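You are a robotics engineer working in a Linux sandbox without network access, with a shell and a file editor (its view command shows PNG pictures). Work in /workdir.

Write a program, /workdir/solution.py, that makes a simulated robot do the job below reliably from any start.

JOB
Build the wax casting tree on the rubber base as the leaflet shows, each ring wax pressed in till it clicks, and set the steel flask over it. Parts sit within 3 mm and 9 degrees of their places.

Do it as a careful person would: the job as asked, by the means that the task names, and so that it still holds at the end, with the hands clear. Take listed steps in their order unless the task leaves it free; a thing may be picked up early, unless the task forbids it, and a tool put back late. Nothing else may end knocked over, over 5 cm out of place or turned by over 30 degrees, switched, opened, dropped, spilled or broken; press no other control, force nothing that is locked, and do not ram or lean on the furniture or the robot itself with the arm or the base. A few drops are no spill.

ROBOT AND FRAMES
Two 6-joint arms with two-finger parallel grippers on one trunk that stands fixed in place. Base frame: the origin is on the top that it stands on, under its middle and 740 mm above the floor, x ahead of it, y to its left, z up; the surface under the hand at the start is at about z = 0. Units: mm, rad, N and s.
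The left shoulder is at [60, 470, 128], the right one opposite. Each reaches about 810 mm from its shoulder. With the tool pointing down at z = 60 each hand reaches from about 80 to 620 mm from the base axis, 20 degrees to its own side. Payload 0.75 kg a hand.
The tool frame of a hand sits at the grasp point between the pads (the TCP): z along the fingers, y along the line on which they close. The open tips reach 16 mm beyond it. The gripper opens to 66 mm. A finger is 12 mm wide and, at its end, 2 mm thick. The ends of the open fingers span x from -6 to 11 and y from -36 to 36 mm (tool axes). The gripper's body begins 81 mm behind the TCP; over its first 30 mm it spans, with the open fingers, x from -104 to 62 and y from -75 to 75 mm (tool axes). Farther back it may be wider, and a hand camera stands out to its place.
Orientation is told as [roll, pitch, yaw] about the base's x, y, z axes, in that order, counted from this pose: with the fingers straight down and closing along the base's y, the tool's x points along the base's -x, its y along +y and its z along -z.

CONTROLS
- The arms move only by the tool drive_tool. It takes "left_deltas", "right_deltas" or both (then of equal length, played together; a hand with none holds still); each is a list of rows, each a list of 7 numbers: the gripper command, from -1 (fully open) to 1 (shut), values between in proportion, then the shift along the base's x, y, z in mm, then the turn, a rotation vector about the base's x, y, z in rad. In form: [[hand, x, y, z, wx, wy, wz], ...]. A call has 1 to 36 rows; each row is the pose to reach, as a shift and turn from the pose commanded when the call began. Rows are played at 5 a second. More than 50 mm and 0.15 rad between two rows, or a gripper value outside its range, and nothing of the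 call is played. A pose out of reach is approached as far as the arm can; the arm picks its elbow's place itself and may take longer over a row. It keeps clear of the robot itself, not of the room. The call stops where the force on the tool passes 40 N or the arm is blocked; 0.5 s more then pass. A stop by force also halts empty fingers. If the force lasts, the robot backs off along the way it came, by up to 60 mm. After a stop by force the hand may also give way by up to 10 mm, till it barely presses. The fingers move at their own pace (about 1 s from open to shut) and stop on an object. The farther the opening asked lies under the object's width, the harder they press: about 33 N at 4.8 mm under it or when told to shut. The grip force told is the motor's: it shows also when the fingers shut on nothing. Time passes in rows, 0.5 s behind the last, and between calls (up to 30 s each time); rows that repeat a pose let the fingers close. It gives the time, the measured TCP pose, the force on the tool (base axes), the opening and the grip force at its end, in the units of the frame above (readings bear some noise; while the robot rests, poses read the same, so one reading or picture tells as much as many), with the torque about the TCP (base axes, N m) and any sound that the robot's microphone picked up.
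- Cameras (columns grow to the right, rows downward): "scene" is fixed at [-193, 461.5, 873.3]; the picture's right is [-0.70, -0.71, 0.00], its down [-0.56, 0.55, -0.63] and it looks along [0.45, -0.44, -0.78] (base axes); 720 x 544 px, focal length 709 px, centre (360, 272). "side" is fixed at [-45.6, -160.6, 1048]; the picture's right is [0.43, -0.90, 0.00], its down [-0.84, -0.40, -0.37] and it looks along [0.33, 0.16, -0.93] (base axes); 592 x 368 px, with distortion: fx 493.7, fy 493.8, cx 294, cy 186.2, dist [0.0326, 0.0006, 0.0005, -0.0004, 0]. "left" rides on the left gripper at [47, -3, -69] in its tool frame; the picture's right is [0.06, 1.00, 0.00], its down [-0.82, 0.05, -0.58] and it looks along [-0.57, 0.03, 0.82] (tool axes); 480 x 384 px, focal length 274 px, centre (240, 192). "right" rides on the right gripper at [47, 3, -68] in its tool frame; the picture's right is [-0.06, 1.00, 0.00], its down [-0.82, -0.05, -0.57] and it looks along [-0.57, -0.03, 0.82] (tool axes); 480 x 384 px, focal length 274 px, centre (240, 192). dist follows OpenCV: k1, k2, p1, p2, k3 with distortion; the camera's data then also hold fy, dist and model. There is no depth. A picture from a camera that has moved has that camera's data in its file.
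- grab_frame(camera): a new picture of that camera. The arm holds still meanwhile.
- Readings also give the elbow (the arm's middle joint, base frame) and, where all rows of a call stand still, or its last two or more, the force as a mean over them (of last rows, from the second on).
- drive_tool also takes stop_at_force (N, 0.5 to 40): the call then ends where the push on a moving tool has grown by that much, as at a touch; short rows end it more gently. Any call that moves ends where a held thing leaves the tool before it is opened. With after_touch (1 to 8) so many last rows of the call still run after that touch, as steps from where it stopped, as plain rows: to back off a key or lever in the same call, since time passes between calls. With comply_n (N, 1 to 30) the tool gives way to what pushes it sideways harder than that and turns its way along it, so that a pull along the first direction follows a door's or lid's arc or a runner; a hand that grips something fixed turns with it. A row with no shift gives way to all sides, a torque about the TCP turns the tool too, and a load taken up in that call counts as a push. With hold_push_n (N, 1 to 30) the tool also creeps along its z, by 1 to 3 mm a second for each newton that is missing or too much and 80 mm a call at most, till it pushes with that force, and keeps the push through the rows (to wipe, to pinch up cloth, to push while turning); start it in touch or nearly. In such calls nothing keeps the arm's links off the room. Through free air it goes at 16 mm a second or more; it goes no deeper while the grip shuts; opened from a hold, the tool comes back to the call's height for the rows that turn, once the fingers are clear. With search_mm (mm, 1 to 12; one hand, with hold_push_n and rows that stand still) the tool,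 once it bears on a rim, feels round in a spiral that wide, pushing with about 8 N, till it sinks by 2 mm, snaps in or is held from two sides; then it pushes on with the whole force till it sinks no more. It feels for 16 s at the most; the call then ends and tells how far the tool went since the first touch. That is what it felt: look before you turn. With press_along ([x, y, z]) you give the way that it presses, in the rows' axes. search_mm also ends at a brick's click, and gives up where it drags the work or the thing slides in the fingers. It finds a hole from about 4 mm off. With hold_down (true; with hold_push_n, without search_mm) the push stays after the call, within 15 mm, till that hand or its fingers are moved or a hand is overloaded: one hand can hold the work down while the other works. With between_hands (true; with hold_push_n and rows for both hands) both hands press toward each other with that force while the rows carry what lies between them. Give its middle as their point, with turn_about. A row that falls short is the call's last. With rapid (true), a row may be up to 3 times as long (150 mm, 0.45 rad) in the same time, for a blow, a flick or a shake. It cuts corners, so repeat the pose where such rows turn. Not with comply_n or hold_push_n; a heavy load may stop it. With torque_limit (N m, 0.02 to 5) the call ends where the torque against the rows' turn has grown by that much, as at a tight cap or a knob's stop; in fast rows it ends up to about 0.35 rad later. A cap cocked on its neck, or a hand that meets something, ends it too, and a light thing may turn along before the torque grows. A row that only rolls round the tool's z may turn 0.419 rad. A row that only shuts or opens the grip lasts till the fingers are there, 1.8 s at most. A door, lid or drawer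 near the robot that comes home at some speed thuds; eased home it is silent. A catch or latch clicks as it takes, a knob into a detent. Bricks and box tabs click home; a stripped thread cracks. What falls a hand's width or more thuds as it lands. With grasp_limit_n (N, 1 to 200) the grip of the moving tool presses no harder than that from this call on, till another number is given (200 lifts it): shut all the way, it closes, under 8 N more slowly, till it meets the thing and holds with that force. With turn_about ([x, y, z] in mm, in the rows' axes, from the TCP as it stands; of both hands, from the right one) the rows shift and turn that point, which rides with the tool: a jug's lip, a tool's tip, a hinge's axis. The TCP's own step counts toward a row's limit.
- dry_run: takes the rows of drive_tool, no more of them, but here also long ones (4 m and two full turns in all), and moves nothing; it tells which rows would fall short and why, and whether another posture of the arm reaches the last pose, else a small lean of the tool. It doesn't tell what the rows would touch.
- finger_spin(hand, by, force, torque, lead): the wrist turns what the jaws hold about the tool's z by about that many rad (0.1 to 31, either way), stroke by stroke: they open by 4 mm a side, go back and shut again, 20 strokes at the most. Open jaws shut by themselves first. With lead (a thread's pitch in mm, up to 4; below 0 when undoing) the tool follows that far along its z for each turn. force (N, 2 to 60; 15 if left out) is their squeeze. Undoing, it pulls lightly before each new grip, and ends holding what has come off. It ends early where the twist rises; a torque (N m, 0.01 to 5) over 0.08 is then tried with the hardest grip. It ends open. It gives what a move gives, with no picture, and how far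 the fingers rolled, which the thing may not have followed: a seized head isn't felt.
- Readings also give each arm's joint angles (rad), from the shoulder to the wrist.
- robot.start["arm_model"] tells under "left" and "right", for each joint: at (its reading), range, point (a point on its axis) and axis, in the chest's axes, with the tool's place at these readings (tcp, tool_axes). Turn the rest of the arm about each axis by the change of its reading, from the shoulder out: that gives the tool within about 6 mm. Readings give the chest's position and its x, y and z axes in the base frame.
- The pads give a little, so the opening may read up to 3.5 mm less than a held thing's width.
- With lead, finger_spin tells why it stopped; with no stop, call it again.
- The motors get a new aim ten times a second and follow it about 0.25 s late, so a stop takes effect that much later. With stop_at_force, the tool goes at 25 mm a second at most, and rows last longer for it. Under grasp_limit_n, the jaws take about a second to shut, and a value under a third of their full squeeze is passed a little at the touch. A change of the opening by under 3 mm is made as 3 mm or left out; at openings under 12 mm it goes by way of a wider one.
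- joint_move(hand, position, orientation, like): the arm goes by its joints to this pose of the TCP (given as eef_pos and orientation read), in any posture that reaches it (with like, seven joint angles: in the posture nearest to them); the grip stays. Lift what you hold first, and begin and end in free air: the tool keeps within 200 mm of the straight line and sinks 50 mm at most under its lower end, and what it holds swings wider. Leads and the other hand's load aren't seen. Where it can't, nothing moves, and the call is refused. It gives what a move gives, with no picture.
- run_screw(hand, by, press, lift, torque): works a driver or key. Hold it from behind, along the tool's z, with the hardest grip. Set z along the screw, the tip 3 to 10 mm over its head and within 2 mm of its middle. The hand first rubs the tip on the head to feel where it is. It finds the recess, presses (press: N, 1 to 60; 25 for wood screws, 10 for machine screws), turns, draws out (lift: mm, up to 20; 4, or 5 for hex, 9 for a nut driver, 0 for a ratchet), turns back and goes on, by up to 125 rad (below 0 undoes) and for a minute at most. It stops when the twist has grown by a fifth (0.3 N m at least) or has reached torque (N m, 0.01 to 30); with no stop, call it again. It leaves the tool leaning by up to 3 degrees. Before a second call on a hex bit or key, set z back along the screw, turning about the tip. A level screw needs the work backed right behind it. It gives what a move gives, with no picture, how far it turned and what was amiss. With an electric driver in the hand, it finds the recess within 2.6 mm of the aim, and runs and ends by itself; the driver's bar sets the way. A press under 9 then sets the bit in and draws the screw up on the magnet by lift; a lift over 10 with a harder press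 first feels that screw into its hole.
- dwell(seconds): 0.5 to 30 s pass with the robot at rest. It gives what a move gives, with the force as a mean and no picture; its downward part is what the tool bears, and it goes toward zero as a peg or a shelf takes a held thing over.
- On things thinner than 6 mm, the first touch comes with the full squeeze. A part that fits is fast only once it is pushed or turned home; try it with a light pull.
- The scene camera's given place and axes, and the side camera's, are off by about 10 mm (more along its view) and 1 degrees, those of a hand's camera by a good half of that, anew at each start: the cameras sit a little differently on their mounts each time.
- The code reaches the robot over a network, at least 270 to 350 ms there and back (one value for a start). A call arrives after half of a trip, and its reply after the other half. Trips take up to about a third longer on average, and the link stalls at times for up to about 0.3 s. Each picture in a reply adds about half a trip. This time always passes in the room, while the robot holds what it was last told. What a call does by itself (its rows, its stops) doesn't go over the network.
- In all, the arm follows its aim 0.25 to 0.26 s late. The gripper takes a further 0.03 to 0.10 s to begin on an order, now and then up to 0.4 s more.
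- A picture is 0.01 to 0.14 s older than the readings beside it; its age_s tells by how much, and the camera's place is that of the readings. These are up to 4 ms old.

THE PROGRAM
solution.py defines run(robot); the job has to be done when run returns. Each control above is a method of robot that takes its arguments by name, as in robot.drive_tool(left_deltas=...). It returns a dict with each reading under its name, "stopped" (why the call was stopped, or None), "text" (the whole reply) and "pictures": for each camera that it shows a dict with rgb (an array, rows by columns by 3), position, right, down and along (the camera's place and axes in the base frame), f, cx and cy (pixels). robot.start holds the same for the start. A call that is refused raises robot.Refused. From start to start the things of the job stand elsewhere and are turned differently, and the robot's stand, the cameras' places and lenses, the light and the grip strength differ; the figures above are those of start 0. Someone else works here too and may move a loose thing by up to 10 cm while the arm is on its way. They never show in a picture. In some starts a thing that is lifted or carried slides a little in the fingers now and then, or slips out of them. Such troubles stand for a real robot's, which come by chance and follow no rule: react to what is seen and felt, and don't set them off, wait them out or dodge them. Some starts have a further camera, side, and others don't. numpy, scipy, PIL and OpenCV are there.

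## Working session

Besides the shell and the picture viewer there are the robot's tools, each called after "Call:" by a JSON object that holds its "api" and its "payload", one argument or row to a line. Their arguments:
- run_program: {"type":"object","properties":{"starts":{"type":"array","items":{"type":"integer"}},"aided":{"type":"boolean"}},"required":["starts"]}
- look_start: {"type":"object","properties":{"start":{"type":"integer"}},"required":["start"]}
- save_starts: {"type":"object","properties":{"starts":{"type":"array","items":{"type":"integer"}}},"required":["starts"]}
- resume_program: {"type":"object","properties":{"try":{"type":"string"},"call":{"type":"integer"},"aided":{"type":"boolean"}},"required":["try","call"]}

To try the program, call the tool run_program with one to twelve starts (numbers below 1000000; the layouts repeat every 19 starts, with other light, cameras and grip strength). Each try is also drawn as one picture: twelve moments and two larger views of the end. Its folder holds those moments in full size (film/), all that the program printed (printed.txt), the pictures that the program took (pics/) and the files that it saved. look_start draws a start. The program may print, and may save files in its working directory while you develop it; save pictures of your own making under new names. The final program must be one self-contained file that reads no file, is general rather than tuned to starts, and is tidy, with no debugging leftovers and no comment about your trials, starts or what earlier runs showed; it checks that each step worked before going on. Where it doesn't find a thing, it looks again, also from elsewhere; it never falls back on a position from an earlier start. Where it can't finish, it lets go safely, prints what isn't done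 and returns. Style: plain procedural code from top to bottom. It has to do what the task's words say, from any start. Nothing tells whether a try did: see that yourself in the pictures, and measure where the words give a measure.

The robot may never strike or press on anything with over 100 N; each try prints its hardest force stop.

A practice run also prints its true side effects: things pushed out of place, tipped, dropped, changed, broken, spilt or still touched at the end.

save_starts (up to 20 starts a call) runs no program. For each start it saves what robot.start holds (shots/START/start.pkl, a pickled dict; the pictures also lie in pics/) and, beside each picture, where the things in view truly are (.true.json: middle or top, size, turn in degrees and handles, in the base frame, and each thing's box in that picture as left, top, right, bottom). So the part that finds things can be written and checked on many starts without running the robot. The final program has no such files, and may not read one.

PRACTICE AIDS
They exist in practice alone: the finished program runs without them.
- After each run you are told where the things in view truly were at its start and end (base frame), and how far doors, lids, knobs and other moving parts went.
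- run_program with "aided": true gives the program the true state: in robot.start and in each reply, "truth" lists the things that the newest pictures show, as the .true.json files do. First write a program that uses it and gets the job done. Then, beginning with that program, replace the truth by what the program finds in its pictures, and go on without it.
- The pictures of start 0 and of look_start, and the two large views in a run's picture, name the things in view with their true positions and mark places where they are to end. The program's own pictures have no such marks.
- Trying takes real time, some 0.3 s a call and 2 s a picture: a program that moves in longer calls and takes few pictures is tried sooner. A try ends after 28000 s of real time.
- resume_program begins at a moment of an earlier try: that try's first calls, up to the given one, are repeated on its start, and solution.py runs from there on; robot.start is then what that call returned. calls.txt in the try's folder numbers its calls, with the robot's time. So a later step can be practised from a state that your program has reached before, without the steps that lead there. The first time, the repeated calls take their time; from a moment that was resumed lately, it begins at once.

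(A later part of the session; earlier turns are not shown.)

View /workdir/pics/m.png

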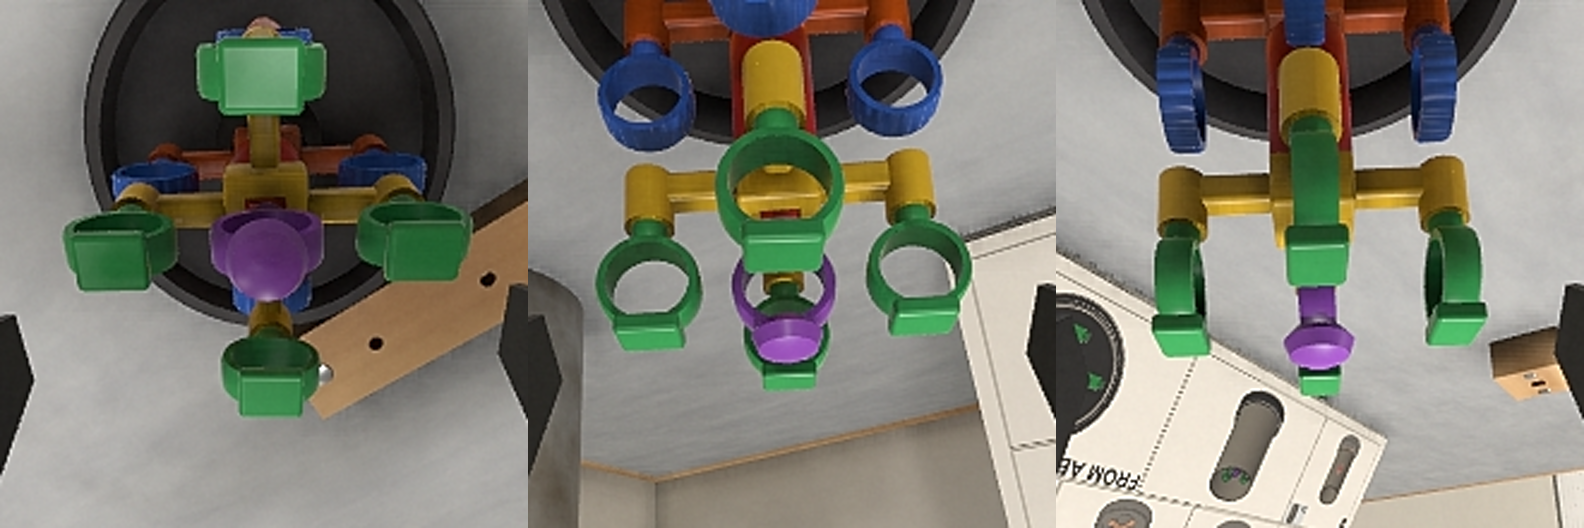

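```bash
cd /workdir && sed -n 1,470p solution.py
```

```text
"""Builds the wax casting tree on the rubber base and sets the flask over it.

Each part has a 3D model whose outline is fitted to the hand cameras' pictures.
A survey of the table finds the parts and calibrates both arms. Then the parts
are fetched in the leaflet's order, lined up by sight, seated and checked.
Units are mm, rad and N. Poses are 4 x 4 matrices in the base frame. A hand's
frame has the tool's axes and its origin midway between the fingertips.
"""
from contextlib import suppress
from types import SimpleNamespace as Record

import cv2
import numpy as np
from scipy.spatial import cKDTree
from scipy.spatial.transform import Rotation

PI = np.pi
UP = np.array([0., 0., 1.])
# What is known of the scene. astray lists the things that have to be found again, touched those that the
# fingers work on, and bumps the poses at which a hand was stopped.
world = Record(robot=None, arms=[], things=[], base=None, back_wall=None, astray=[], touched=[], bumps=[])


class Trouble(Exception):
    """A step did not work as planned."""


class NoWay(Trouble):
    """No clear way leads to a pose."""


# ---------------------------------------------------------------- poses

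def pose(R=np.eye(3), p=(0, 0, 0)):
    T = np.eye(4)
    T[:3, :3], T[:3, 3] = R, p
    return T


def turn(x=0., y=0., z=0.):
    return pose(cv2.Rodrigues(np.array([x, y, z], float))[0])


def shift(x=0., y=0., z=0.):
    return pose(p=(x, y, z))


def inv(T):
    return pose(T[:3, :3].T, -T[:3, 3] @ T[:3, :3])


def apply(T, points):
    return np.asarray(points) @ T[:3, :3].T + T[:3, 3]


def nudge(T, d):
    """T shifted by d[:3] and turned about its own origin by d[3:6]."""
    return pose(turn(*d[3:6])[:3, :3] @ T[:3, :3], T[:3, 3] + d[:3])


def diff(A, B):
    """The nudge that takes B to A."""
    return np.r_[A[:3, 3] - B[:3, 3], Rotation.from_matrix(A[:3, :3] @ B[:3, :3].T).as_rotvec()]


def norm(v):
    return np.linalg.norm(v, axis=-1)


def amended(record, **changes):
    return Record(**{**vars(record), **changes})


def first(row):
    return row[0]


def apart(A, B):
    return norm(A[:2, 3] - B[:2, 3])


def yaw_of(T):
    return np.arctan2(T[1, 0], T[0, 0])


def on_table(x, y, yaw=0.):
    return shift(x, y) @ turn(z=yaw)


def upright(T):
    return shift(*T[:3, 3]) @ turn(z=yaw_of(T))


def trust(sigmas, frame=np.eye(4), T=None):
    """Information matrix of a pose T that may shift along and turn about the frame's axes by so much."""
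    A = np.kron(np.eye(2), frame[:3, :3].T)
    if T is not None:
        A[:3, 3:] = np.cross(frame[:3, 3] - T[:3, 3], frame[:3, :3].T)
    return A.T @ np.diag(np.asarray(sigmas, float) ** -2) @ A


# ---------------------------------------------------------------- shapes

def circle(count):
    a = np.arange(count) * 2 * PI / count
    return np.c_[np.cos(a), np.sin(a), 0 * a]


def grid(x0, x1, y0, y1, step):
    return np.mgrid[x0:x1 + 1e-6:step, y0:y1 + 1e-6:step].reshape(2, -1).T


def subdivide(rows, step):
    """The rows with more put in between, so that none lies farther than step from the last."""
    out = []
    for a, b in zip(rows, rows[1:]):
        n = max(1, int(np.ceil(norm(b - a).max() / step)))
        out += [a + (b - a) * k / n for k in range(n)]
    return np.array(out + [rows[-1]])


def loft(loops, step=7):
    """Outward-facing quads that join a series of closed loops."""
    G = np.asarray(loops, float)
    G = subdivide(subdivide(np.concatenate([G, G[:, :1]], 1), step).swapaxes(0, 1), step)
    Q = np.stack([G[:-1, :-1], G[1:, :-1], G[1:, 1:], G[:-1, 1:]], 2).reshape(-1, 4, 3)
    volume = (np.cross(Q[:, 2] - Q[:, 0], Q[:, 3] - Q[:, 1]) * Q.mean(1)).sum()
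    return Q if volume > 0 else Q[:, ::-1]


def lathe(profile, sides=24):
    """A profile of (radius, z) spun about z; four sides give a square bar."""
    a = (np.arange(sides) + .5) * 2 * PI / sides
    k = 2 ** .5 if sides == 4 else 1 + (PI / sides) ** 2 / 5
    return loft([np.c_[r * k * np.cos(a), r * k * np.sin(a), np.full(sides, z)] for r, z in profile])


def stack(sections, step=7):
    """A solid through rectangles given as (x0, x1, y0, y1, z)."""
    L = [np.array([[a, c, z], [b, c, z], [b, d, z], [a, d, z]], float) for a, b, c, d, z in sections]
    return loft([L[0] * 0 + L[0].mean(0)] + L + [L[-1] * 0 + L[-1].mean(0)], step)


def box(x0, x1, y0, y1, z0, z1):
    return stack([(x0, x1, y0, y1, z0), (x0, x1, y0, y1, z1)])


def tube(r0, r1, z0, z1, bevel=0.):
    b = max(bevel, .01)
    return [(r0, z0), (r1 - b, z0), (r1, z0 + b), (r1, z1 - b), (r1 - b, z1), (r0, z1), (r0, z0)]


def mesh(*solids, dots=2):
    """Faces of the solids, a cloud of points on them, and points along their convex edges with both faces' normals."""
    normals, edges = [], []
    for Q in solids:
        N = np.cross(Q[:, 2] - Q[:, 0], Q[:, 3] - Q[:, 1])
        N /= norm(N)[:, None]
        normals.append(N)
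        A, B = Q.reshape(-1, 3), np.roll(Q, -1, 1).reshape(-1, 3)
        real = norm(B - A) > 1e-6
        A, B, N = A[real], B[real], np.repeat(N, 4, 0)[real]
        i, j = cKDTree(A + B).query_pairs(1e-5, output_type='ndarray').T
        convex = (np.cross(N[i], N[j]) * (B - A)[i]).sum(1) > .01 * norm(B - A)[i]
        for a, b, n1, n2 in zip(A[i[convex]], B[i[convex]], N[i[convex]], N[j[convex]]):
            n = int(np.ceil(norm(b - a) / 1.5))
            edges += [(a + (b - a) * (k + .5) / n, (b - a) / n, n1, n2) for k in range(n)]
    quads = np.concatenate(solids)
    corners = np.linspace(*np.linspace(quads[:, :2], quads[:, :1:-1], dots).transpose(2, 0, 1, 3), dots).reshape(-1, 3)
    cloud = corners[np.unique((corners / 2.5).round(), axis=0, return_index=True)[1]]
    low, high = corners.min(0), corners.max(0)
    return Record(quads=quads, normals=np.concatenate(normals), centres=quads.mean(1), edges=np.array(edges),
                  cloud=cloud, middle=(low + high) / 2, radius=norm(corners - (low + high) / 2).max())


def ring_mesh(*head):
    """A ring in the xz plane about its origin, with its stem along -z."""
    band = apply(turn(x=PI / 2), lathe(tube(8.5, 10.52, -3.55, 3.55, .5), 40))
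    stem = lathe([(0, -STEM_TIP), (1.5, -STEM_TIP), (2, 2.5 - STEM_TIP), (2, -COLLAR), (3.6, -COLLAR),
                  (3.6, -11.7), (2.6, -11.7), (2.6, -10.2), (0, -10.2)], 16)
    return mesh(band, stem, *head)


def runner_mesh():
    """A square hub with four branches, each of which ends in a socket."""
    branch = [box(7.5, 23.3, -2.9, 2.9, .8, 5.95),
              lathe([(0, 0), (5.12, 0), (5.12, 11.95), (0, 11.95)]) + [BRANCH, 0, 0]]
    return mesh(lathe(tube(4.3, 8.27, 0, 11.95, .55), 4),
                *[apply(quarter, solid) for solid in branch for quarter in QUARTERS])


QUARTERS = [turn(z=k * PI / 2) for k in range(4)]
BRANCH = 27.5      # from a runner's middle to its sockets
COLLAR = 13.7      # from a ring's middle to the collar that seats on a socket
STEM_TIP = 20.7    # from a ring's middle to the end of its stem
FINGER = [(-4.9, 4.9, 0, 1.9, 0), (-28.6, 17.8, 6.6, 30.6, -65), (-32, 25, 7.8, 31, -77), (-32, 25, 9, 31, -96)]
SHAPES = dict(
    base=mesh(lathe([(0, 0), (52.4, 0), (52.4, 15.8), (51.7, 16.5), (48, 16.5), (47, 5), (14, 5), (10, 22),
                     (0, 22)], 64)),
    rod=mesh(box(-4, 4, -4, 4, 0, 76)),
    runner=runner_mesh(),
    spacer=mesh(lathe(tube(6, 8.9, 0, 34, .2), 32)),
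    blue=ring_mesh(),
    green=ring_mesh(box(-6.5, 6.5, -4.9, 4.9, 8.7, 12)),
    purple=ring_mesh(lathe([(0, 8.3), (5.3, 8.3), (7.25, 10.55), (6, 13.95), (0, 13.95)])),
    flask=mesh(lathe(tube(42.8, 44.9, 0, 120), 64)),
    rack=mesh(box(-15.7, 15.7, -110, 110, 0, 16.3), dots=4),
    block=mesh(box(-19.7, 19.7, -24.7, 24.7, 0, 23.7), dots=4),
    leaflet=mesh(stack([(0, 193, -210, 210, 0), (134, 136, -210, 210, 265)], 14)),
    post=mesh(lathe([(0, 0), (52, 0), (52, 45), (40, 75), (28, 110), (0, 110)]),
              apply(shift(z=40) @ turn(y=-.3), lathe([(0, 60), (30, 60), (45, 200), (45, 450), (0, 450)]))),
    pedestal=mesh(lathe([(0, 0), (124, 0), (124, 26), (112, 98), (65, 100), (65, 150), (0, 150)])),
    finger=mesh(stack(FINGER)),
    thumb=mesh(stack([(a, b, -d, -c, z) for a, b, c, d, z in FINGER])))

# The ways that each kind of thing rests: its pose over a spot of the table,
# and the turn about the vertical after which it looks the same (0: any turn).
RESTS = dict(
    base=dict(upright=(shift(), 0)),
    flask=dict(upright=(shift(), 0)),
    rod=dict(racked=(shift(z=4), PI / 2), upright=(shift(), PI / 2), lying=(shift(0, 38, 4) @ turn(x=PI / 2), PI)),
    runner=dict(upright=(shift(), PI / 2), inverted=(shift(z=12) @ turn(x=PI), PI / 2)),
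    spacer=dict(upright=(shift(), 0), lying=(shift(0, 17, 9) @ turn(x=PI / 2), PI)),
    blue=dict(racked=(shift(z=16 + COLLAR), PI), lying=(shift(z=4) @ turn(x=PI / 2), 2 * PI)),
    green=dict(lying=(shift(z=4.5) @ turn(x=1.52), 2 * PI)),
    purple=dict(lying=(shift(z=5.4) @ turn(x=1.43), 2 * PI)))
KINDS = dict(black=['base'], red=['rod', 'spacer'], orange=['runner'], yellow=['runner'],
             blue=['blue'], green=['green'], purple=['purple'])


def new_thing(kind, colour, T, rest=None):
    """A thing's pose T counts from its owner: the table (None), another thing or an arm.

    rest names how it lies on the table. Once it is put in, seat is its proper pose on its host.
    """
    return Record(kind=kind, colour=colour, shape=SHAPES[kind], T=T, rest=rest, owner=None, seat=None,
                  host=None, clicks=0, presses=0, tried=[])


def title(thing):
    return f'{thing.colour} {"ring" if thing.kind == thing.colour else thing.kind}'


def place(thing):
    return thing.T if thing.owner is None else place(thing.owner) @ thing.T


def put(thing, T, owner):
    thing.T, thing.owner = (T if owner is None else inv(place(owner)) @ T), owner


def all_but(*things):
    return [t for t in world.things if not any(t is u for u in things)]


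def part(kind, colour):
    return next(t for t in world.things if (t.kind, t.colour) == (kind, colour))


def loose(kind, colour):
    return [t for t in world.things if (t.kind, t.colour) == (kind, colour) and t.owner is None]


def load(owner):
    """All that an arm holds, or that is mounted on a thing."""
    return [u for t in world.things if t.owner is owner for u in [t] + load(t)]


def tree():
    return [world.base] + load(world.base)


def ring_groups():
    """The mounted rings from the bottom up, with those that face each other on a runner together."""
    groups = {}
    for ring in [t for t in world.things if t.kind in RINGS and t.host and t.owner is t.host]:
        groups.setdefault((RINGS.index(ring.kind), abs(ring.seat[1, 3])), []).append(ring)
    return [groups[key] for key in sorted(groups)]


# ---------------------------------------------------------------- pictures

HUES = dict(red=(-20, 10), orange=(10, 24), wood=(24, 39), yellow=(39, 60), green=(110, 165),
            blue=(205, 245), purple=(255, 305))


def colour_cast(rgb):
    """The tint that grey things have in a picture."""
    pixels = rgb[::4, ::4].reshape(-1, 3).astype(float)
    grey = pixels[(pixels.min(1) > 60) & (np.ptp(pixels, axis=1) < .3 * pixels.max(1))]
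    return np.median(grey / grey.mean(1, keepdims=True), 0) if len(grey) else np.ones(3)


def develop(pic):
    """Adds brightness, colour and a soft mask for each colour of thing to a picture."""
    image = (pic.rgb / pic.arm.cast).astype(np.float32)
    ycc = cv2.cvtColor(image, cv2.COLOR_RGB2YCrCb)
    pic.luma, pic.chroma = ycc[..., 0].copy(), ycc[..., 1:].copy()
    hue, sat, value = cv2.split(cv2.cvtColor(cv2.GaussianBlur(image, (0, 0), .7), cv2.COLOR_RGB2HSV))
    hue = (hue + 30) % 360 - 30
    vivid = np.clip((sat * value - 4) / (value * .11 + 4) - .5, 0, 1)
    pic.masks = {name: vivid * ((hue > a) & (hue <= b)) for name, (a, b) in HUES.items()}
    pic.masks['black'] = (1 - vivid) * np.clip((88 - pic.luma) / 16, 0, 1)
    return pic


def project(pic, points):
    P = (points - pic.T[:3, 3]) @ pic.T[:3, :3]
    return P[..., :2] / np.maximum(P[..., 2:], 1) * pic.f + pic.centre


def ray(pic, pixel):
    return pic.T[:3, :3] @ np.r_[(pixel - pic.centre) / pic.f, 1]


def ground(pic, pixel, z):
    """The point at height z that a pixel shows."""
    way = ray(pic, pixel)
    return pic.T[:3, 3] + way * (z - pic.T[2, 3]) / min(way[2], -.05)


def in_view(pic, pixels, border=4):
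    return ((pixels > border) & (pixels < np.array(pic.rgb.shape[1::-1]) - 1 - border)).all(-1)


def sample(image, pixels, mode=cv2.INTER_LINEAR):
    return cv2.remap(image, pixels.astype(np.float32), None, mode, borderMode=cv2.BORDER_REPLICATE)


def grow(mask, size):
    return cv2.dilate(mask.astype(np.uint8), np.ones((size, size)))


def fingers(pic):
    """The two fingers as items to render."""
    return [(SHAPES['finger'], pic.hand @ shift(y=pic.opening / 2), 'black'),
            (SHAPES['thumb'], pic.hand @ shift(y=-pic.opening / 2), 'black')]


def render(pic, items):
    """A picture of the (shape, pose, colour) items in which a pixel holds its item's number."""
    labels = np.zeros(pic.rgb.shape[:2], np.uint8)
    faces, numbers = [], []
    for k, (shape, T, _) in enumerate(items):
        eye = apply(inv(T), pic.T[:3, 3])
        quads = apply(T, shape.quads[(shape.normals * (shape.centres - eye)).sum(1) < 0])
        faces.append(quads[((quads - pic.T[:3, 3]) @ pic.T[:3, 2]).min(1) > 4])
        numbers += [k + 1] * len(faces[-1])
    faces = np.concatenate(faces)
    corners = (project(pic, faces) * 16).round().astype(np.int32)
    for k in np.argsort(-norm(faces.mean(1) - pic.T[:3, 3])):
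        cv2.fillConvexPoly(labels, corners[k], numbers[k], 8, 4)
    return labels


def neighbours(pic, group):
    """The fingers, and the other things that may overlap the group in the picture."""
    def cone(thing):
        way = apply(place(thing), thing.shape.middle) - pic.T[:3, 3]
        return way / norm(way), np.arcsin(min(1, thing.shape.radius / norm(way)))
    cones = [cone(t) for t in group]
    items = fingers(pic)
    for thing in all_but(*group):
        way, width = cone(thing)
        if thing.colour and any(way @ w > np.cos(width + a) for w, a in cones):
            items.append((thing.shape, place(thing), thing.colour))
    return items


def outline(pic, items, k, labels):
    """Points of item k's visible outline, with outward normals and lengths in the picture."""
    shape, T, colour = items[k]
    point, along, n1, n2 = shape.edges.swapaxes(0, 1)
    view = point - apply(inv(T), pic.T[:3, 3])
    side = (n1 * view).sum(1)
    top = (point[:, 2] > 119.9) & (colour == 'steel')
    rim = top & (norm(point[:, :2]) < 44)  # of the flask's rim, the inner edge shows best
    keep = (side * (n2 * view).sum(1) < 0) & ~top | rim
    keep[keep] = in_view(pic, project(pic, apply(T, point[keep])))
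    points = apply(T, point[keep])
    if not keep.any():
        return points, np.zeros((0, 2)), np.zeros(0)
    pixels = project(pic, points)
    step = project(pic, apply(T, (point + along)[keep])) - pixels
    length = norm(step) + 1e-9
    normal = step[:, ::-1] * [1, -1] * (np.sign(side[keep]) / length)[:, None]
    seen = sample(labels, pixels[:, None] + normal[:, None] * np.array([[-.7], [2], [3.5]]), cv2.INTER_NEAREST)
    alike = np.array([False] + [c == colour for _, _, c in items])
    good = (seen[:, 0] == k + 1) & (rim[keep] | ~alike[seen[:, 1:]].any(1))
    return points[good], normal[good], np.minimum(length[good], 6)


def find_edges(pic, colour, pixels, normal, reach):
    """Where along each normal this colour ends, and whether such an edge shows."""
    s = np.arange(-reach - 3, reach + 3.1, .5)
    lines = pixels[:, None] + normal[:, None] * s[:, None]
    luma = sample(pic.luma, lines)
    slope = luma[:, 8:-4] - luma[:, 4:-8]
    if colour == 'steel':
        slope, weight = abs(slope), .5
    elif colour == 'black':
        weight = .3 * np.clip((145 - luma[:, 2:-10]) / 45, 0, 1)
    else:
        mask = sample(pic.masks[colour], lines)
        chroma = sample(pic.chroma, lines) * (100 / (cv2.GaussianBlur(luma, (0, 1), 2.2) + 15))[..., None] ** .3
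        slope = np.hypot(norm(chroma[:, 8:-4] - chroma[:, 4:-8]), .55 * slope)
        shaded = .15 * (luma[:, 2:-10] < 35) * (reach < 4)  # in deep shade, a face shows no colour
        weight = np.maximum.reduce([mask[:, :-12], mask[:, 4:-8], shaded]) * (1 - .9 * mask[:, 11:-1])
    s = s[7:-7]
    a, b, c = slope[:, :-2], slope[:, 1:-1], slope[:, 2:]
    merit = (slope * weight)[:, 1:-1] * np.exp(-.5 * (s / reach) ** 2) * ((b >= a) & (b > c))
    best = np.arange(len(pixels)), merit.argmax(1)
    offset = s[best[1]] + np.clip(.25 * (a - c)[best] / np.minimum((a - 2 * b + c)[best], -1e-6), -.5, .5)
    return pixels + normal * offset[:, None], merit[best] > 1.5


def slide_onto(pic, items, count, reach):
    """The picture shift that lays the first items best on their colours."""
    labels = render(pic, items)
    x, y, w, h = cv2.boundingRect(((labels > 0) & (labels <= count)).astype(np.uint8))
    if w == 0:
        return np.zeros(2)
    clear = render(pic, fingers(pic)) == 0
    steps = np.arange(-reach, reach + 1)
    merit = -.02 * (steps[:, None] ** 2 + steps ** 2)
    for colour in {c for _, _, c in items[:count]} - {'steel'}:
        own = np.isin(labels[y:y + h, x:x + w], [k + 1 for k in range(count) if items[k][2] == colour])
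        mask = np.pad((pic.masks[colour] - .4) * clear, reach)[y:y + h + 2 * reach, x:x + w + 2 * reach]
        merit = merit + cv2.matchTemplate(mask, own.astype(np.float32), cv2.TM_CCORR)
    return np.array(cv2.minMaxLoc(merit)[3], float) - reach


def fit(pic, group, prior, slide=0, reaches=(6, 4, 2), anchor=None, start=None):
    """Fits things that move as one to a picture, giving a new pose of the first of them.

    prior tells how well the anchor (by default the present pose) is known.
    The score is the share of the visible outline that lies on edges.
    """
    T = place(group[0])
    anchor = T if anchor is None else anchor
    members = [(t.shape, inv(T) @ place(t), t.colour) for t in group]
    others, T = neighbours(pic, group), T if start is None else start
    result, blur = Record(T=T, score=0., length=0., info=np.zeros((6, 6))), 0.
    if slide:
        middle = apply(T, group[0].shape.middle)
        pixel = project(pic, middle)
        moved = slide_onto(pic, [(s, T @ G, c) for s, G, c in members] + others, len(group), slide)
        J = (project(pic, middle + np.eye(3)) - pixel).T
        T = shift(*np.linalg.solve(J.T @ J + prior[:3, :3] * .01, J.T @ moved)) @ T
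    for reach in reaches:
        items = [(s, T @ G, c) for s, G, c in members] + others
        labels = render(pic, items)
        rows = []
        for k, thing in enumerate(group):
            points, normal, length = outline(pic, items, k, labels)
            if len(points):
                rows.append((apply(inv(T), points), normal, length,
                             *find_edges(pic, thing.colour, project(pic, points), normal, reach)))
        if not rows:
            return result
        local, normal, length, edge, found = (np.concatenate(column) for column in zip(*rows))
        for _ in range(4):
            points = apply(T, local)
            P = apply(inv(pic.T), points)
            miss = ((edge - project(pic, points)) * normal).sum(1)
            slope = (np.c_[normal, -(normal * P[:, :2]).sum(1) / P[:, 2]] * pic.f / P[:, 2:]) @ pic.T[:3, :3].T
            J = np.c_[slope, np.cross(points - T[:3, 3], slope)]
            weight = found * length / 8 / (1 + ((miss - blur) / (.3 + reach / 3)) ** 2) ** 2
            share = weight / (weight.sum() + 16)  # blur moves all edges in or out alike
            blur, gain = share @ miss, (J - share @ J).T * weight
```

```bash
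cd /workdir && sed -n 470,960p solution.py
```

```text
            blur, gain = share @ miss, (J - share @ J).T * weight
            info = gain @ J
            T = nudge(T, np.linalg.solve(info + prior, gain @ miss - prior @ diff(T, anchor)))
        result = Record(T=T, score=length @ (found & (abs(miss) < 1.2)) / length.sum(), length=length.sum(), info=info)
    return result


def recognise(pic, colour, blob, slack):
    """The resting thing that best explains a blob of colour, or None."""
    pixel = np.argwhere(blob).mean(0)[::-1]
    guesses = []
    for kind in KINDS[colour]:
        for rest, (lie, period) in RESTS[kind].items():
            shape, tried = SHAPES[kind], []
            for yaw in np.arange(0, period, PI / 10) if period else [0]:
                T = turn(z=yaw) @ lie
                middle = apply(T, shape.middle)
                T = shift(*(ground(pic, pixel, middle[2]) - middle)) @ T
                holders = [(t.shape, t.T, t.colour) for t in world.things
                           if rest == 'racked' and t.colour == 'wood' and apart(t.T, T) < t.shape.radius]
                drawn = cv2.findNonZero((render(pic, [(shape, T, colour)] + holders) == 1).astype(np.uint8))
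                if drawn is None or not .3 < blob.sum() / len(drawn) < 2.5:
                    continue
                centre = drawn[:, 0].mean(0)
                moved = np.clip((drawn[:, 0] + pixel - centre).round().astype(int), 0, np.array(blob.shape[::-1]) - 1)
                common = blob[moved[:, 1], moved[:, 0]].sum()
                T = shift(*(ground(pic, pixel, middle[2]) - ground(pic, centre, middle[2]))) @ T
                tried.append((common / (len(drawn) + blob.sum() - common), new_thing(kind, colour, T, rest)))
            guesses += sorted(tried, key=first, reverse=True)[:3 if period > PI else 1]
    best = None
    for overlap, thing in guesses:
        if overlap > max(.4, max(g[0] for g in guesses) - .2):
            thing.fit = fit(pic, [thing], trust([10, 10, slack, slack / 250, slack / 250, .3]), reaches=(6, 4, 3, 2))
            thing.T = thing.fit.T
            drawn = render(pic, [(thing.shape, thing.T, colour)] + neighbours(pic, [thing])) == 1
            thing.merit = (thing.fit.score + (drawn & blob).sum() / (drawn | blob).sum()) / 2
            if thing.merit > (best.merit if best else .62):
                best = thing
    return best


def detect(pic, colour, slack=2.):
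    """The things of a colour that rest in full view, apart from the known ones."""
    known = [(t.shape, place(t), t.colour) for t in world.things if t.colour == colour or t.kind == 'leaflet']
    labels = render(pic, fingers(pic) + known)
    hidden = grow(np.isin(labels, (1, 2)), 5) > 0
    hidden[[0, -1]] = hidden[:, [0, -1]] = True
    taken = grow(labels > 2, 7) > 0
    mask = (pic.masks[colour] > .5).astype(np.uint8)
    mask = cv2.morphologyEx(mask, cv2.MORPH_OPEN if colour == 'black' else cv2.MORPH_CLOSE, np.ones((3, 3)))
    count, blobs, stats, centres = cv2.connectedComponentsWithStats(mask)
    found = []
    for k in range(1, count):
        x, y, _ = ground(pic, centres[k], 5)
        if stats[k, 4] > 40 and -120 < x < 680 and abs(y) < 600 and norm([x, y, 0] - pic.T[:3, 3]) < 560:
            blob = blobs == k
            if hidden[blob].sum() < .3 * stats[k, 4] ** .5 and taken[blob].mean() < .5:
                found.append(recognise(pic, colour, blob, slack))
    return [thing for thing in found if thing]


# ---------------------------------------------------------------- arms

UPPER_ARM, FOREARM, TOOL_LENGTH = np.array([59.5, 0, 300]), 300., 199.75
JOINT_LOW = np.array([-3., -1.7, .42, -2.9, .25, -2.95])
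JOINT_HIGH = np.array([3., 1.19, 3., 2.9, 2.15, 2.95])
# How far the joints end beyond their aim after a falling and after a rising move: unloaded, and more per N m.
USUAL_LAG = np.array([[2, 5, 0, 2, 4, 2], [-2, -2, -3, -2, -2, -2]]) / 1e3
LOAD_LAG = np.array([[0, 3.6, 4, 12, 9, 0], [0, 1.1, 1, 12, 9, 0]]) / 1e3
STIFFNESS = np.array([43, 265, 227, 10, 37, 10]) * 1e3
PRESSING = 15  # an upward force beyond what the joints' friction alone shows
MOST_ROWS = 36
TIPS = shift(4, 0, 15)  # the hand's frame in the tool's
DOWN = turn(y=PI)


def camera_pose(shot):
    u, _, v = np.linalg.svd(np.c_[shot['right'], shot['down'], shot['along']])
    return pose(u @ v, shot['position'])


def tool_reading(name, reply):
    return pose(Rotation.from_euler('xyz', reply[name + '_orientation']).as_matrix(), reply[name + '_eef_pos']) @ DOWN


def new_arm(name, start):
    """errors holds 6 joint offsets, 4 joint sags per N m, and a nudge of the hand on the wrist."""
    read = tool_reading(name, start)
    shot = start['pictures'].get(name) or world.robot.grab_frame(camera=name)['pictures'][name]
    camera = inv(read) @ camera_pose(shot)
    shoulder = np.add(start['arm_model'][name]['point'][1], start['chest position'])
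    arm = Record(name=name, shoulder=shoulder, side=np.sign(shoulder[1]), errors=np.zeros(16), cast=np.ones(3),
                 camera=inv(TIPS) @ camera, aim=read, aim_known=False, grip=-1., lag=USUAL_LAG.copy(), owner=None,
                 way_out=UP)
    take_readings(arm, start)
    return arm


def joints(arm, tool):
    """Joint angles for a tool pose, with the elbow up; a pose out of reach gives a straight arm."""
    wrist = apply(tool, [0, 0, -TOOL_LENGTH]) - arm.shoulder
    upper, crook = norm(UPPER_ARM), np.arctan2(UPPER_ARM[0], UPPER_ARM[2])
    bend = np.arccos(np.clip((wrist @ wrist - upper ** 2 - FOREARM ** 2) / (2 * upper * FOREARM), -1, 1))
    lean = np.arctan2(norm(wrist[:2]), wrist[2]) - np.arctan2(FOREARM * np.sin(bend), upper + FOREARM * np.cos(bend))
    waist = np.arctan2(wrist[1], wrist[0])
    M = turn(y=-lean - bend) @ turn(z=-waist) @ tool
    return np.array([waist, lean - crook, bend + crook, np.arctan2(M[1, 2], M[0, 2]),
                     np.arccos(np.clip(M[2, 2], -1, 1)), np.arctan2(M[2, 1], -M[2, 0])])


def chain(arm, q):
    """A point on each joint's axis, the axes, and the tool's pose."""
    frames = [shift(*arm.shoulder) @ turn(z=q[0])]
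    for link in (turn(y=q[1]), shift(*UPPER_ARM) @ turn(y=q[2]), shift(z=FOREARM) @ turn(z=q[3]),
                 turn(y=q[4]), turn(z=q[5])):
        frames.append(frames[-1] @ link)
    frames = np.array(frames)
    return frames[:, :3, 3], frames[range(6), :3, [2, 1, 1, 2, 1, 2]], frames[5] @ shift(z=TOOL_LENGTH)


def jacobian(arm, q, point):
    origins, axes, _ = chain(arm, q)
    return np.r_[np.cross(axes, point - origins).T, axes.T]


def weight_torques(arm, q):
    """What the arm's own weight puts on each joint, in N m."""
    origins, axes, tool = chain(arm, q)
    torque = np.zeros(6)
    for n, mass, centre in ((2, .8, .3 * origins[1] + .7 * origins[2]), (3, .75, .4 * origins[2] + .6 * origins[3]),
                            (6, .85, apply(tool, [-12, 0, -115]))):
        torque[:n] += np.cross(axes[:n], centre - origins[:n])[:, 2] * -.00981 * mass
    return torque


def lags(arm, q):
    return arm.lag + LOAD_LAG * weight_torques(arm, q)


def error_terms(arm, q):
    """How the joint offsets and the sag under the arm's own weight add to the joint angles."""
    return np.c_[np.eye(6), np.diag(weight_torques(arm, q))[:, 1:5]]


def true_hand(arm, read):
    """Where the hand truly is when the tool reads this pose."""
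    q = joints(arm, read)
    return chain(arm, q + error_terms(arm, q) @ arm.errors[:10])[2] @ nudge(TIPS, arm.errors[10:])


def joints_for(arm, hand):
    """The joint readings at which the hand truly has this pose."""
    q = joints(arm, hand @ inv(nudge(TIPS, arm.errors[10:])))
    return q - error_terms(arm, q) @ arm.errors[:10]


def aim_for(arm, hand):
    """The joint angles to ask for, so that the hand comes near this pose from any side."""
    q = joints_for(arm, hand)
    return q - lags(arm, q).mean(0)


def joint_room(arm, hand):
    """How far the joints stay from their limits."""
    q = joints(arm, hand @ inv(TIPS)) - arm.errors[:6]
    return min((q - JOINT_LOW).min(), (JOINT_HIGH - q).min())


def take_readings(arm, reply):
    arm.reply, arm.read, arm.opening = reply, tool_reading(arm.name, reply), reply[arm.name + '_opening']
    arm.force = np.array(reply.get(arm.name + '_mean force', reply[arm.name + '_ft_force']))
    arm.T = true_hand(arm, arm.read)


def has_lost_hold(arm):
    return any(arm.opening < max(thing.width - 3, 1.2) or 'left the tool' in str(arm.reply['stopped'])
               for thing in load(arm)[:1])


def listen(arm, heard):
    """Clicks count for the things that the fingers work on; a pop, against the fast rings nearest to the fingers."""
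    for thing in world.touched:
        thing.clicks = min(thing.clicks + (heard.count('snap') + heard.count('click')) / len(world.touched), 1)
    for _ in range(heard.count('pop')):
        fast = [rings for rings in ring_groups() if any(ring.clicks for ring in rings)]
        rings = min(fast, key=lambda rings: finger_room(apply(inv(arm.T), cloud_of(rings)), arm.opening), default=[])
        for ring in rings:
            ring.clicks, ring.presses = max(ring.clicks - 1 / len(rings), 0), 0


def drive(arm, aims, **settings):
    """Plays tool poses as rows."""
    for batch in [aims[k:k + MOST_ROWS] for k in range(0, len(aims), MOST_ROWS)]:
        rows = [[arm.grip, *diff(aim, arm.aim).tolist()] for aim in batch]
        try:
            take_readings(arm, world.robot.drive_tool(**{arm.name + '_deltas': rows}, **settings))
        except world.robot.Refused as refusal:
            raise Trouble(f'a move was refused: {refusal}')
        arm.aim = batch[-1]
        listen(arm, str(arm.reply.get('heard')))
        if arm.reply['stopped'] or 'out of reach' in arm.reply['text']:
            arm.aim, arm.aim_known = arm.read, False
            if arm.reply['stopped']:
                raise Trouble(f'the {arm.name} arm was stopped: {arm.reply["stopped"]}')
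            raise NoWay(f'the {arm.name} arm cannot reach there')


def pin_aim(arm):
    """Rows count from the commanded pose; an absolute move in free air makes that known again."""
    if not arm.aim_known:
        angles = Rotation.from_matrix((arm.aim @ DOWN)[:3, :3]).as_euler('xyz')
        with suppress(world.robot.Refused):
            take_readings(arm, world.robot.joint_move(hand=arm.name, position=arm.aim[:3, 3].tolist(),
                                                      orientation=angles.tolist(),
                                                      like=arm.reply[arm.name + '_joint angles']))
            arm.aim_known = True


def move(arm, stations, step=40.):
    """Drives from the present aim through these joint angles, by at most step mm a row."""
    aims, q = [], joints(arm, arm.aim)
    for goal in stations:
        goal = np.clip(goal, JOINT_LOW - .025, JOINT_HIGH + .025)
        for n in range(1, 200):
            way = [chain(arm, q + (goal - q) * k / n)[2] for k in range(n + 1)]
            if all(norm(d[:3]) < step and norm(d[3:]) < .145 for d in map(diff, way[1:], way)):
                break
        aims, q = aims + way[1:], goal
    drive(arm, aims)


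def set_opening(arm, opening, **settings):
    arm.grip = float(np.clip(1 - opening / 33, -1, 1))
    drive(arm, [arm.aim] * 2, **settings)


def look(arm):
    """A new picture from the hand's camera."""
    shot = world.robot.grab_frame(camera=arm.name)['pictures'][arm.name]
    pic = Record(arm=arm, rgb=shot['rgb'], f=shot['f'], centre=np.array([shot['cx'], shot['cy']]) - .5,
                 read=arm.read, opening=arm.opening)
    locate_camera(pic)
    return develop(pic)


def locate_camera(pic):
    pic.hand = true_hand(pic.arm, pic.read)
    pic.T = pic.hand @ pic.arm.camera


# ---------------------------------------------------------------- survey

# Views of the table: bearing from the shoulder toward the table's middle, distance from
# the shoulder, height, and the hand's swivel, backward lean and sideways lean.
VIEWS = [(.2, 350, 250, 0, .15, 0), (.6, 400, 240, -.6, .3, -.15), (1., 430, 225, 0, .15, 0),
         (1.15, 440, 200, -1.2, .35, -.2), (1.3, 390, 230, .5, .3, .1), (1.75, 250, 240, 0, .45, 0),
         (1.2, 260, 240, -.5, .3, .25), (.8, 330, 200, 1., .4, .2), (.6, 230, 240, 0, .3, 0),
         (.1, 240, 240, .4, .5, -.2)]
PARKED = (.05, 280, 240, 0, 0, 0)
WANTED = {('base', 'black'): 1, ('flask', 'steel'): 1, ('rod', 'red'): 1, ('spacer', 'red'): 1,
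          ('runner', 'orange'): 1, ('runner', 'yellow'): 1,
          ('blue', 'blue'): 4, ('green', 'green'): 4, ('purple', 'purple'): 1}


def view_pose(arm, bearing, distance, height, swivel, back, sideways):
    way = -arm.side
    return (on_table(*arm.shoulder[:2], way * bearing) @ shift(distance, 0, height) @ turn(z=way * swivel)
            @ turn(way * sideways, back) @ DOWN)


def fit_fingers(pic, camera):
    """How well the fingers' outline fits, and the camera's pose on the hand that follows from it."""
    bare = amended(pic, opening=1e3, T=pic.hand @ camera)
    pair = [new_thing(kind, 'black', T) for kind, (_, T, _) in zip(('finger', 'thumb'), fingers(pic))]
    result = fit(bare, pair, trust([8, 8, 8, .01, .01, .01]), 50, (25, 18, 12, 8, 5, 3, 2))
    return result.score, inv(result.T @ shift(y=-pic.opening / 2)) @ bare.T


def calibrate_camera(arm, pics):
    """Finds the camera's colour cast and its true place on the hand."""
    arm.cast = np.median([colour_cast(pic.rgb[:len(pic.rgb) // 2]) for pic in pics], 0)
    rough = [fit_fingers(develop(pic), arm.camera @ shift(z=depth))
             for pic, depth in zip(pics, np.linspace(-22, 22, len(pics)))]
    start = pose(arm.camera[:3, :3], max(rough, key=first)[1][:3, 3])
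    fine = sorted((fit_fingers(pic, start) for pic in pics), key=first, reverse=True)
    arm.camera = nudge(start, np.median([diff(camera, start) for _, camera in fine[:7]], 0))
    for pic in pics:
        locate_camera(pic)


def sightings(pics, slack):
    """All resting things that show in the pictures, each with its picture."""
    seen = []
    for pic in pics:
        for colour in KINDS:
            for thing in detect(pic, colour, slack):
                thing.pic, thing.in_camera = pic, inv(pic.T) @ thing.T
                seen.append(thing)
    return seen


def group_sightings(seen, gate):
    """Lists of the sightings that show one and the same thing, the clearest first."""
    groups = []
    for thing in sorted(seen, key=lambda t: -t.merit):
        near = [(apart(g[0].T, thing.T), k) for k, g in enumerate(groups)
                if (g[0].kind, g[0].colour, g[0].rest) == (thing.kind, thing.colour, thing.rest)
                and not any(t.pic is thing.pic for t in g)]
        if near and min(near)[0] < gate:
            groups[min(near)[1]].append(thing)
        else:
            groups.append([thing])
    return sorted(groups, key=lambda g: -sum(t.merit - .6 for t in g))


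def calibrate_arms(pics, groups):
    """Adjusts both arms' errors till all views agree on where things rest on the table."""
    sigma = np.r_[np.tile([.03] * 6 + [.004] * 4 + [1.2] * 3 + [.005] * 3, 2), [.002] * 6 * len(pics),
                  [100.] * 2 * len(groups)]
    spots = [np.mean([t.T[:2, 3] for t in g], 0) for g in groups]
    x = np.r_[world.arms[0].errors, world.arms[1].errors, np.zeros(len(sigma) - 32)]
    for softness in (1e5, 1e4, 1e3, 100, 20, 10, 10):
        A, b = np.diag(sigma ** -2), -x / sigma ** 2
        for g, group in enumerate(groups):
            for thing in group:
                arm, lie = thing.pic.arm, RESTS[thing.kind][thing.rest][0]
                own = 16 * (arm is world.arms[1]) + np.arange(16)
                play = 32 + 6 * [p is thing.pic for p in pics].index(True) + np.arange(6)
                spot = 32 + 6 * len(pics) + 2 * g + np.arange(2)
                q = joints(arm, thing.pic.read)
                terms = error_terms(arm, q)
                hand = chain(arm, q + terms @ x[own[:10]] + x[play])[2] @ nudge(TIPS, x[own[10:]])
                T, R = hand @ arm.camera @ thing.in_camera, hand[:3, :3]
                miss = np.r_[T[:2, 3] - spots[g] - x[spot], T[2, 3] - lie[2, 3],
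                             np.cross(UP, T[:3, :3] @ lie[2, :3])[:2]]
                by_joints = jacobian(arm, q, T[:3, 3])
                by_hand = np.block([[R, np.cross(R.T, T[:3, 3] - hand[:3, 3]).T], [0 * R, R]])
                J = np.c_[by_joints @ terms, by_hand, by_joints, -np.eye(6, 2)][:5]
                sight = np.r_[T[:3, 3] - thing.pic.T[:3, 3], 0, 0] * .2 / thing.shape.radius
                spread = np.linalg.inv(thing.fit.info + trust([30, 30, 30, .3, .3, .3]))[:5, :5]
                W = np.linalg.inv(4 * spread + np.outer(sight, sight) + np.diag([.05, .05, .05, 1e-5, 1e-5]))
                W /= 1 + miss @ W @ miss / softness
                index = np.r_[own, play, spot]
                A[np.ix_(index, index)] += J.T @ W @ J
                b[index] -= J.T @ W @ miss
        x += np.linalg.solve(A, b)
    world.arms[0].errors, world.arms[1].errors = x[:16], x[16:32]
    for pic in pics:
        locate_camera(pic)


def settled(thing):
    """A thing's pose set flat on the table, the way that it rests."""
    lie = RESTS[thing.kind][thing.rest][0] if thing.rest else shift()
    spot = thing.T @ inv(lie)
    return on_table(*spot[:2, 3], yaw_of(spot)) @ lie


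def holder_of(thing):
    """The rack or block in which a thing stands, if any."""
    for t in world.things:
        if thing.rest == 'racked' and t.colour == 'wood':
            if (abs(apply(inv(t.T), thing.T[:3, 3])) < t.shape.cloud.max(0))[:2].all():
                return t


def sweep(pics, points, tangents, spots):
    """For each spot (x, y), how well an outline set down there lies on edges in all pictures."""
    total, count = np.zeros(len(spots)), np.zeros(len(spots))
    points = (points + np.c_[spots, np.zeros(len(spots))][:, None]).astype(np.float32)
    for pic in pics:
        shade = np.log(cv2.GaussianBlur(pic.luma, (0, 0), 1.2) + 20)
        slope = np.dstack([cv2.Sobel(shade, cv2.CV_32F, 1, 0), cv2.Sobel(shade, cv2.CV_32F, 0, 1)])
        doubled = (slope[..., 0] + 1j * slope[..., 1]) ** 2
        doubled = cv2.GaussianBlur((doubled / (abs(doubled) + .02)).view(np.float32).reshape(slope.shape), (0, 0), 1.5)
        clear = cv2.erode((render(pic, fingers(pic)) == 0).astype(np.uint8), np.ones((13, 13)))
        pixels = project(pic, points)
        way = project(pic, points + tangents) - pixels
        angle = 2 * np.arctan2(way[..., 1], way[..., 0])
        edge = sample(doubled, pixels)
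        shown = in_view(pic, pixels) & (sample(clear, pixels, cv2.INTER_NEAREST) > 0)
        total -= ((edge[..., 0] * np.cos(angle) + edge[..., 1] * np.sin(angle)) * shown).sum(1)
        count += shown.sum(1)
    return total / (count + points.shape[1])


def find_leaflet(pics):
    """The leaflet stands at the back, leaning; its foot and sides show as edges."""
    s = np.linspace(0, 1, 12)[:, None]
    lines = [([0, -210, 0], [0, 210, 0]), ([0, 0, 0], [0, 210, 0]),
             ([0, -210, 0], [100, 0, 198]), ([0, 210, 0], [100, 0, 198])]
    points = np.concatenate([a + s * np.array(d) for a, d in lines])
    tangents = np.concatenate([np.tile(d / norm(d), (len(s), 1)) for _, d in lines])
    spots, found = grid(330, 600, -200, 200, 5), []
    for yaw in np.arange(-.2, .21, .02):
        merit = sweep(pics, apply(turn(z=yaw), points), apply(turn(z=yaw), tangents), spots)
        found.append((merit.max(), *spots[merit.argmax()], yaw))
    return new_thing('leaflet', None, on_table(*max(found)[1:]))


def find_flask(pics, spots):
    """The flask's rim and the near half of its foot stand out as edges, though its colour does not."""
    points = np.r_[43 * circle(32) + 120 * UP, 45 * circle(16)]
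    solid = np.concatenate([apply(t.T, t.shape.cloud) for t in world.things if t.colour is None])
    spots = spots[cKDTree(solid[:, :2]).query(spots)[0] > 35]
    tangents = np.cross(UP, np.r_[circle(32), circle(16)])
    merit = np.concatenate([sweep(pics, points, tangents, some) for some in np.array_split(spots, 6)])
    return new_thing('flask', 'steel', on_table(*spots[merit.argmax()]), 'upright') if merit.max() > .2 else None


def wood_share(pics, cells):
    """For each of these points, the share of the pictures that show wood there."""
    votes, views = np.zeros((2, *cells.shape[:2]))
    flask = [(t.shape, t.T, t.colour) for t in world.things if t.kind == 'flask']
    for pic in pics:
        pixels = project(pic, cells)
        shown = in_view(pic, pixels) & (sample(render(pic, fingers(pic) + flask), pixels, cv2.INTER_NEAREST) == 0)
        shown = shown * (1 - sample(pic.masks['blue'] + pic.masks['red'], pixels))
        votes, views = votes + shown * sample(pic.masks['wood'], pixels), views + shown
    return votes / (views + .17)


def find_back_wall(pics):
    """How far ahead the table ends with its wooden edging; a wall may stand right behind it."""
    cells = np.dstack([*np.mgrid[520:900:4., -480:480:8.], np.zeros((95, 120))])
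    wood = wood_share(pics, cells).mean(1)
    return cells[(wood > (wood.min() + wood.max()) / 2).argmax(), 0, 0] + 18


def find_holders(pics):
    """The wooden racks and the rod's block, from a map of where the pictures show wood."""
    cells = np.dstack([*np.mgrid[0:600:2., -500:500:2.], np.full((300, 500), 16.)])
    wood = cv2.morphologyEx((wood_share(pics, cells) > .6).astype(np.uint8), cv2.MORPH_CLOSE, np.ones((15, 15)))
    wood = cv2.morphologyEx(wood, cv2.MORPH_OPEN, np.ones((7, 7)))
    found = []
    for contour in cv2.findContours(wood, cv2.RETR_EXTERNAL, cv2.CHAIN_APPROX_NONE)[0]:
        (x, y), (a, b), angle = cv2.minAreaRect(cells[contour[:, 0, 1], contour[:, 0, 0], :2].astype(np.float32))
        kind = 'rack' if 150 < max(a, b) < 245 else 'block' if 38 < max(a, b) < 70 else None
        if kind and 24 < min(a, b) < 55:
            found.append(new_thing(kind, 'wood', on_table(x, y, np.radians(angle) + (a > b) * PI / 2)))
    return found


def missing():
    """How many of each part are not yet known."""
    return {key: n - sum((t.kind, t.colour) == key for t in world.things) for key, n in WANTED.items()}


def adopt(groups):
    """Takes the best-seen things into the world, as far as such things are missing."""
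    for group in groups:
        thing = group[0]
        if missing()[thing.kind, thing.colour] and not any(
                t.colour == thing.colour and apart(place(t), thing.T) < 14 for t in world.things):
            thing.T[:2, 3] = np.median([t.T[:2, 3] for t in group], 0)
            if holder_of(thing):
                thing.T[:3, :3] = holder_of(thing).T[:3, :3]
            world.things.append(new_thing(thing.kind, thing.colour, settled(thing), thing.rest))


def understand(pics):
    """Calibrates cameras and arms on the first pictures, and maps the table."""
    for arm in world.arms:
        calibrate_camera(arm, [pic for pic in pics if pic.arm is arm])
    seen = sightings(pics, 12)
    for gate, unsure in ((40, ('rod', 'blue')), (14, ('rod',))):
        groups = group_sightings([t for t in seen if t.kind not in unsure], gate)
        calibrate_arms(pics, [g for g in groups if len(g) > 1])
        for thing in seen:
            thing.T = thing.pic.T @ thing.in_camera
    world.things = [find_leaflet(pics), new_thing('post', None, shift(x=-5))]
    world.things += [new_thing('pedestal', None, shift(*arm.shoulder[:2])) for arm in world.arms]
    world.things += filter(None, [find_flask(pics, grid(-40, 600, -520, 520, 5))])
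    world.things += find_holders(pics)
    world.back_wall = find_back_wall(pics)
    groups = group_sightings(sightings(pics, 2), 12)
    calibrate_arms(pics, [g for g in groups if len(g) > 1])
    adopt(groups)


def survey():
    """Both hands look the table over from above. What they miss is marked to be searched for."""
    for arm in world.arms:
        pin_aim(arm)
        move(arm, [joints_for(arm, view_pose(arm, *PARKED))])
    pics = []
    for arm in world.arms:
        for view in VIEWS:
            move(arm, [joints_for(arm, view_pose(arm, *view))] * 2)
            pics.append(look(arm))
        move(arm, [joints_for(arm, view_pose(arm, *PARKED))])
```

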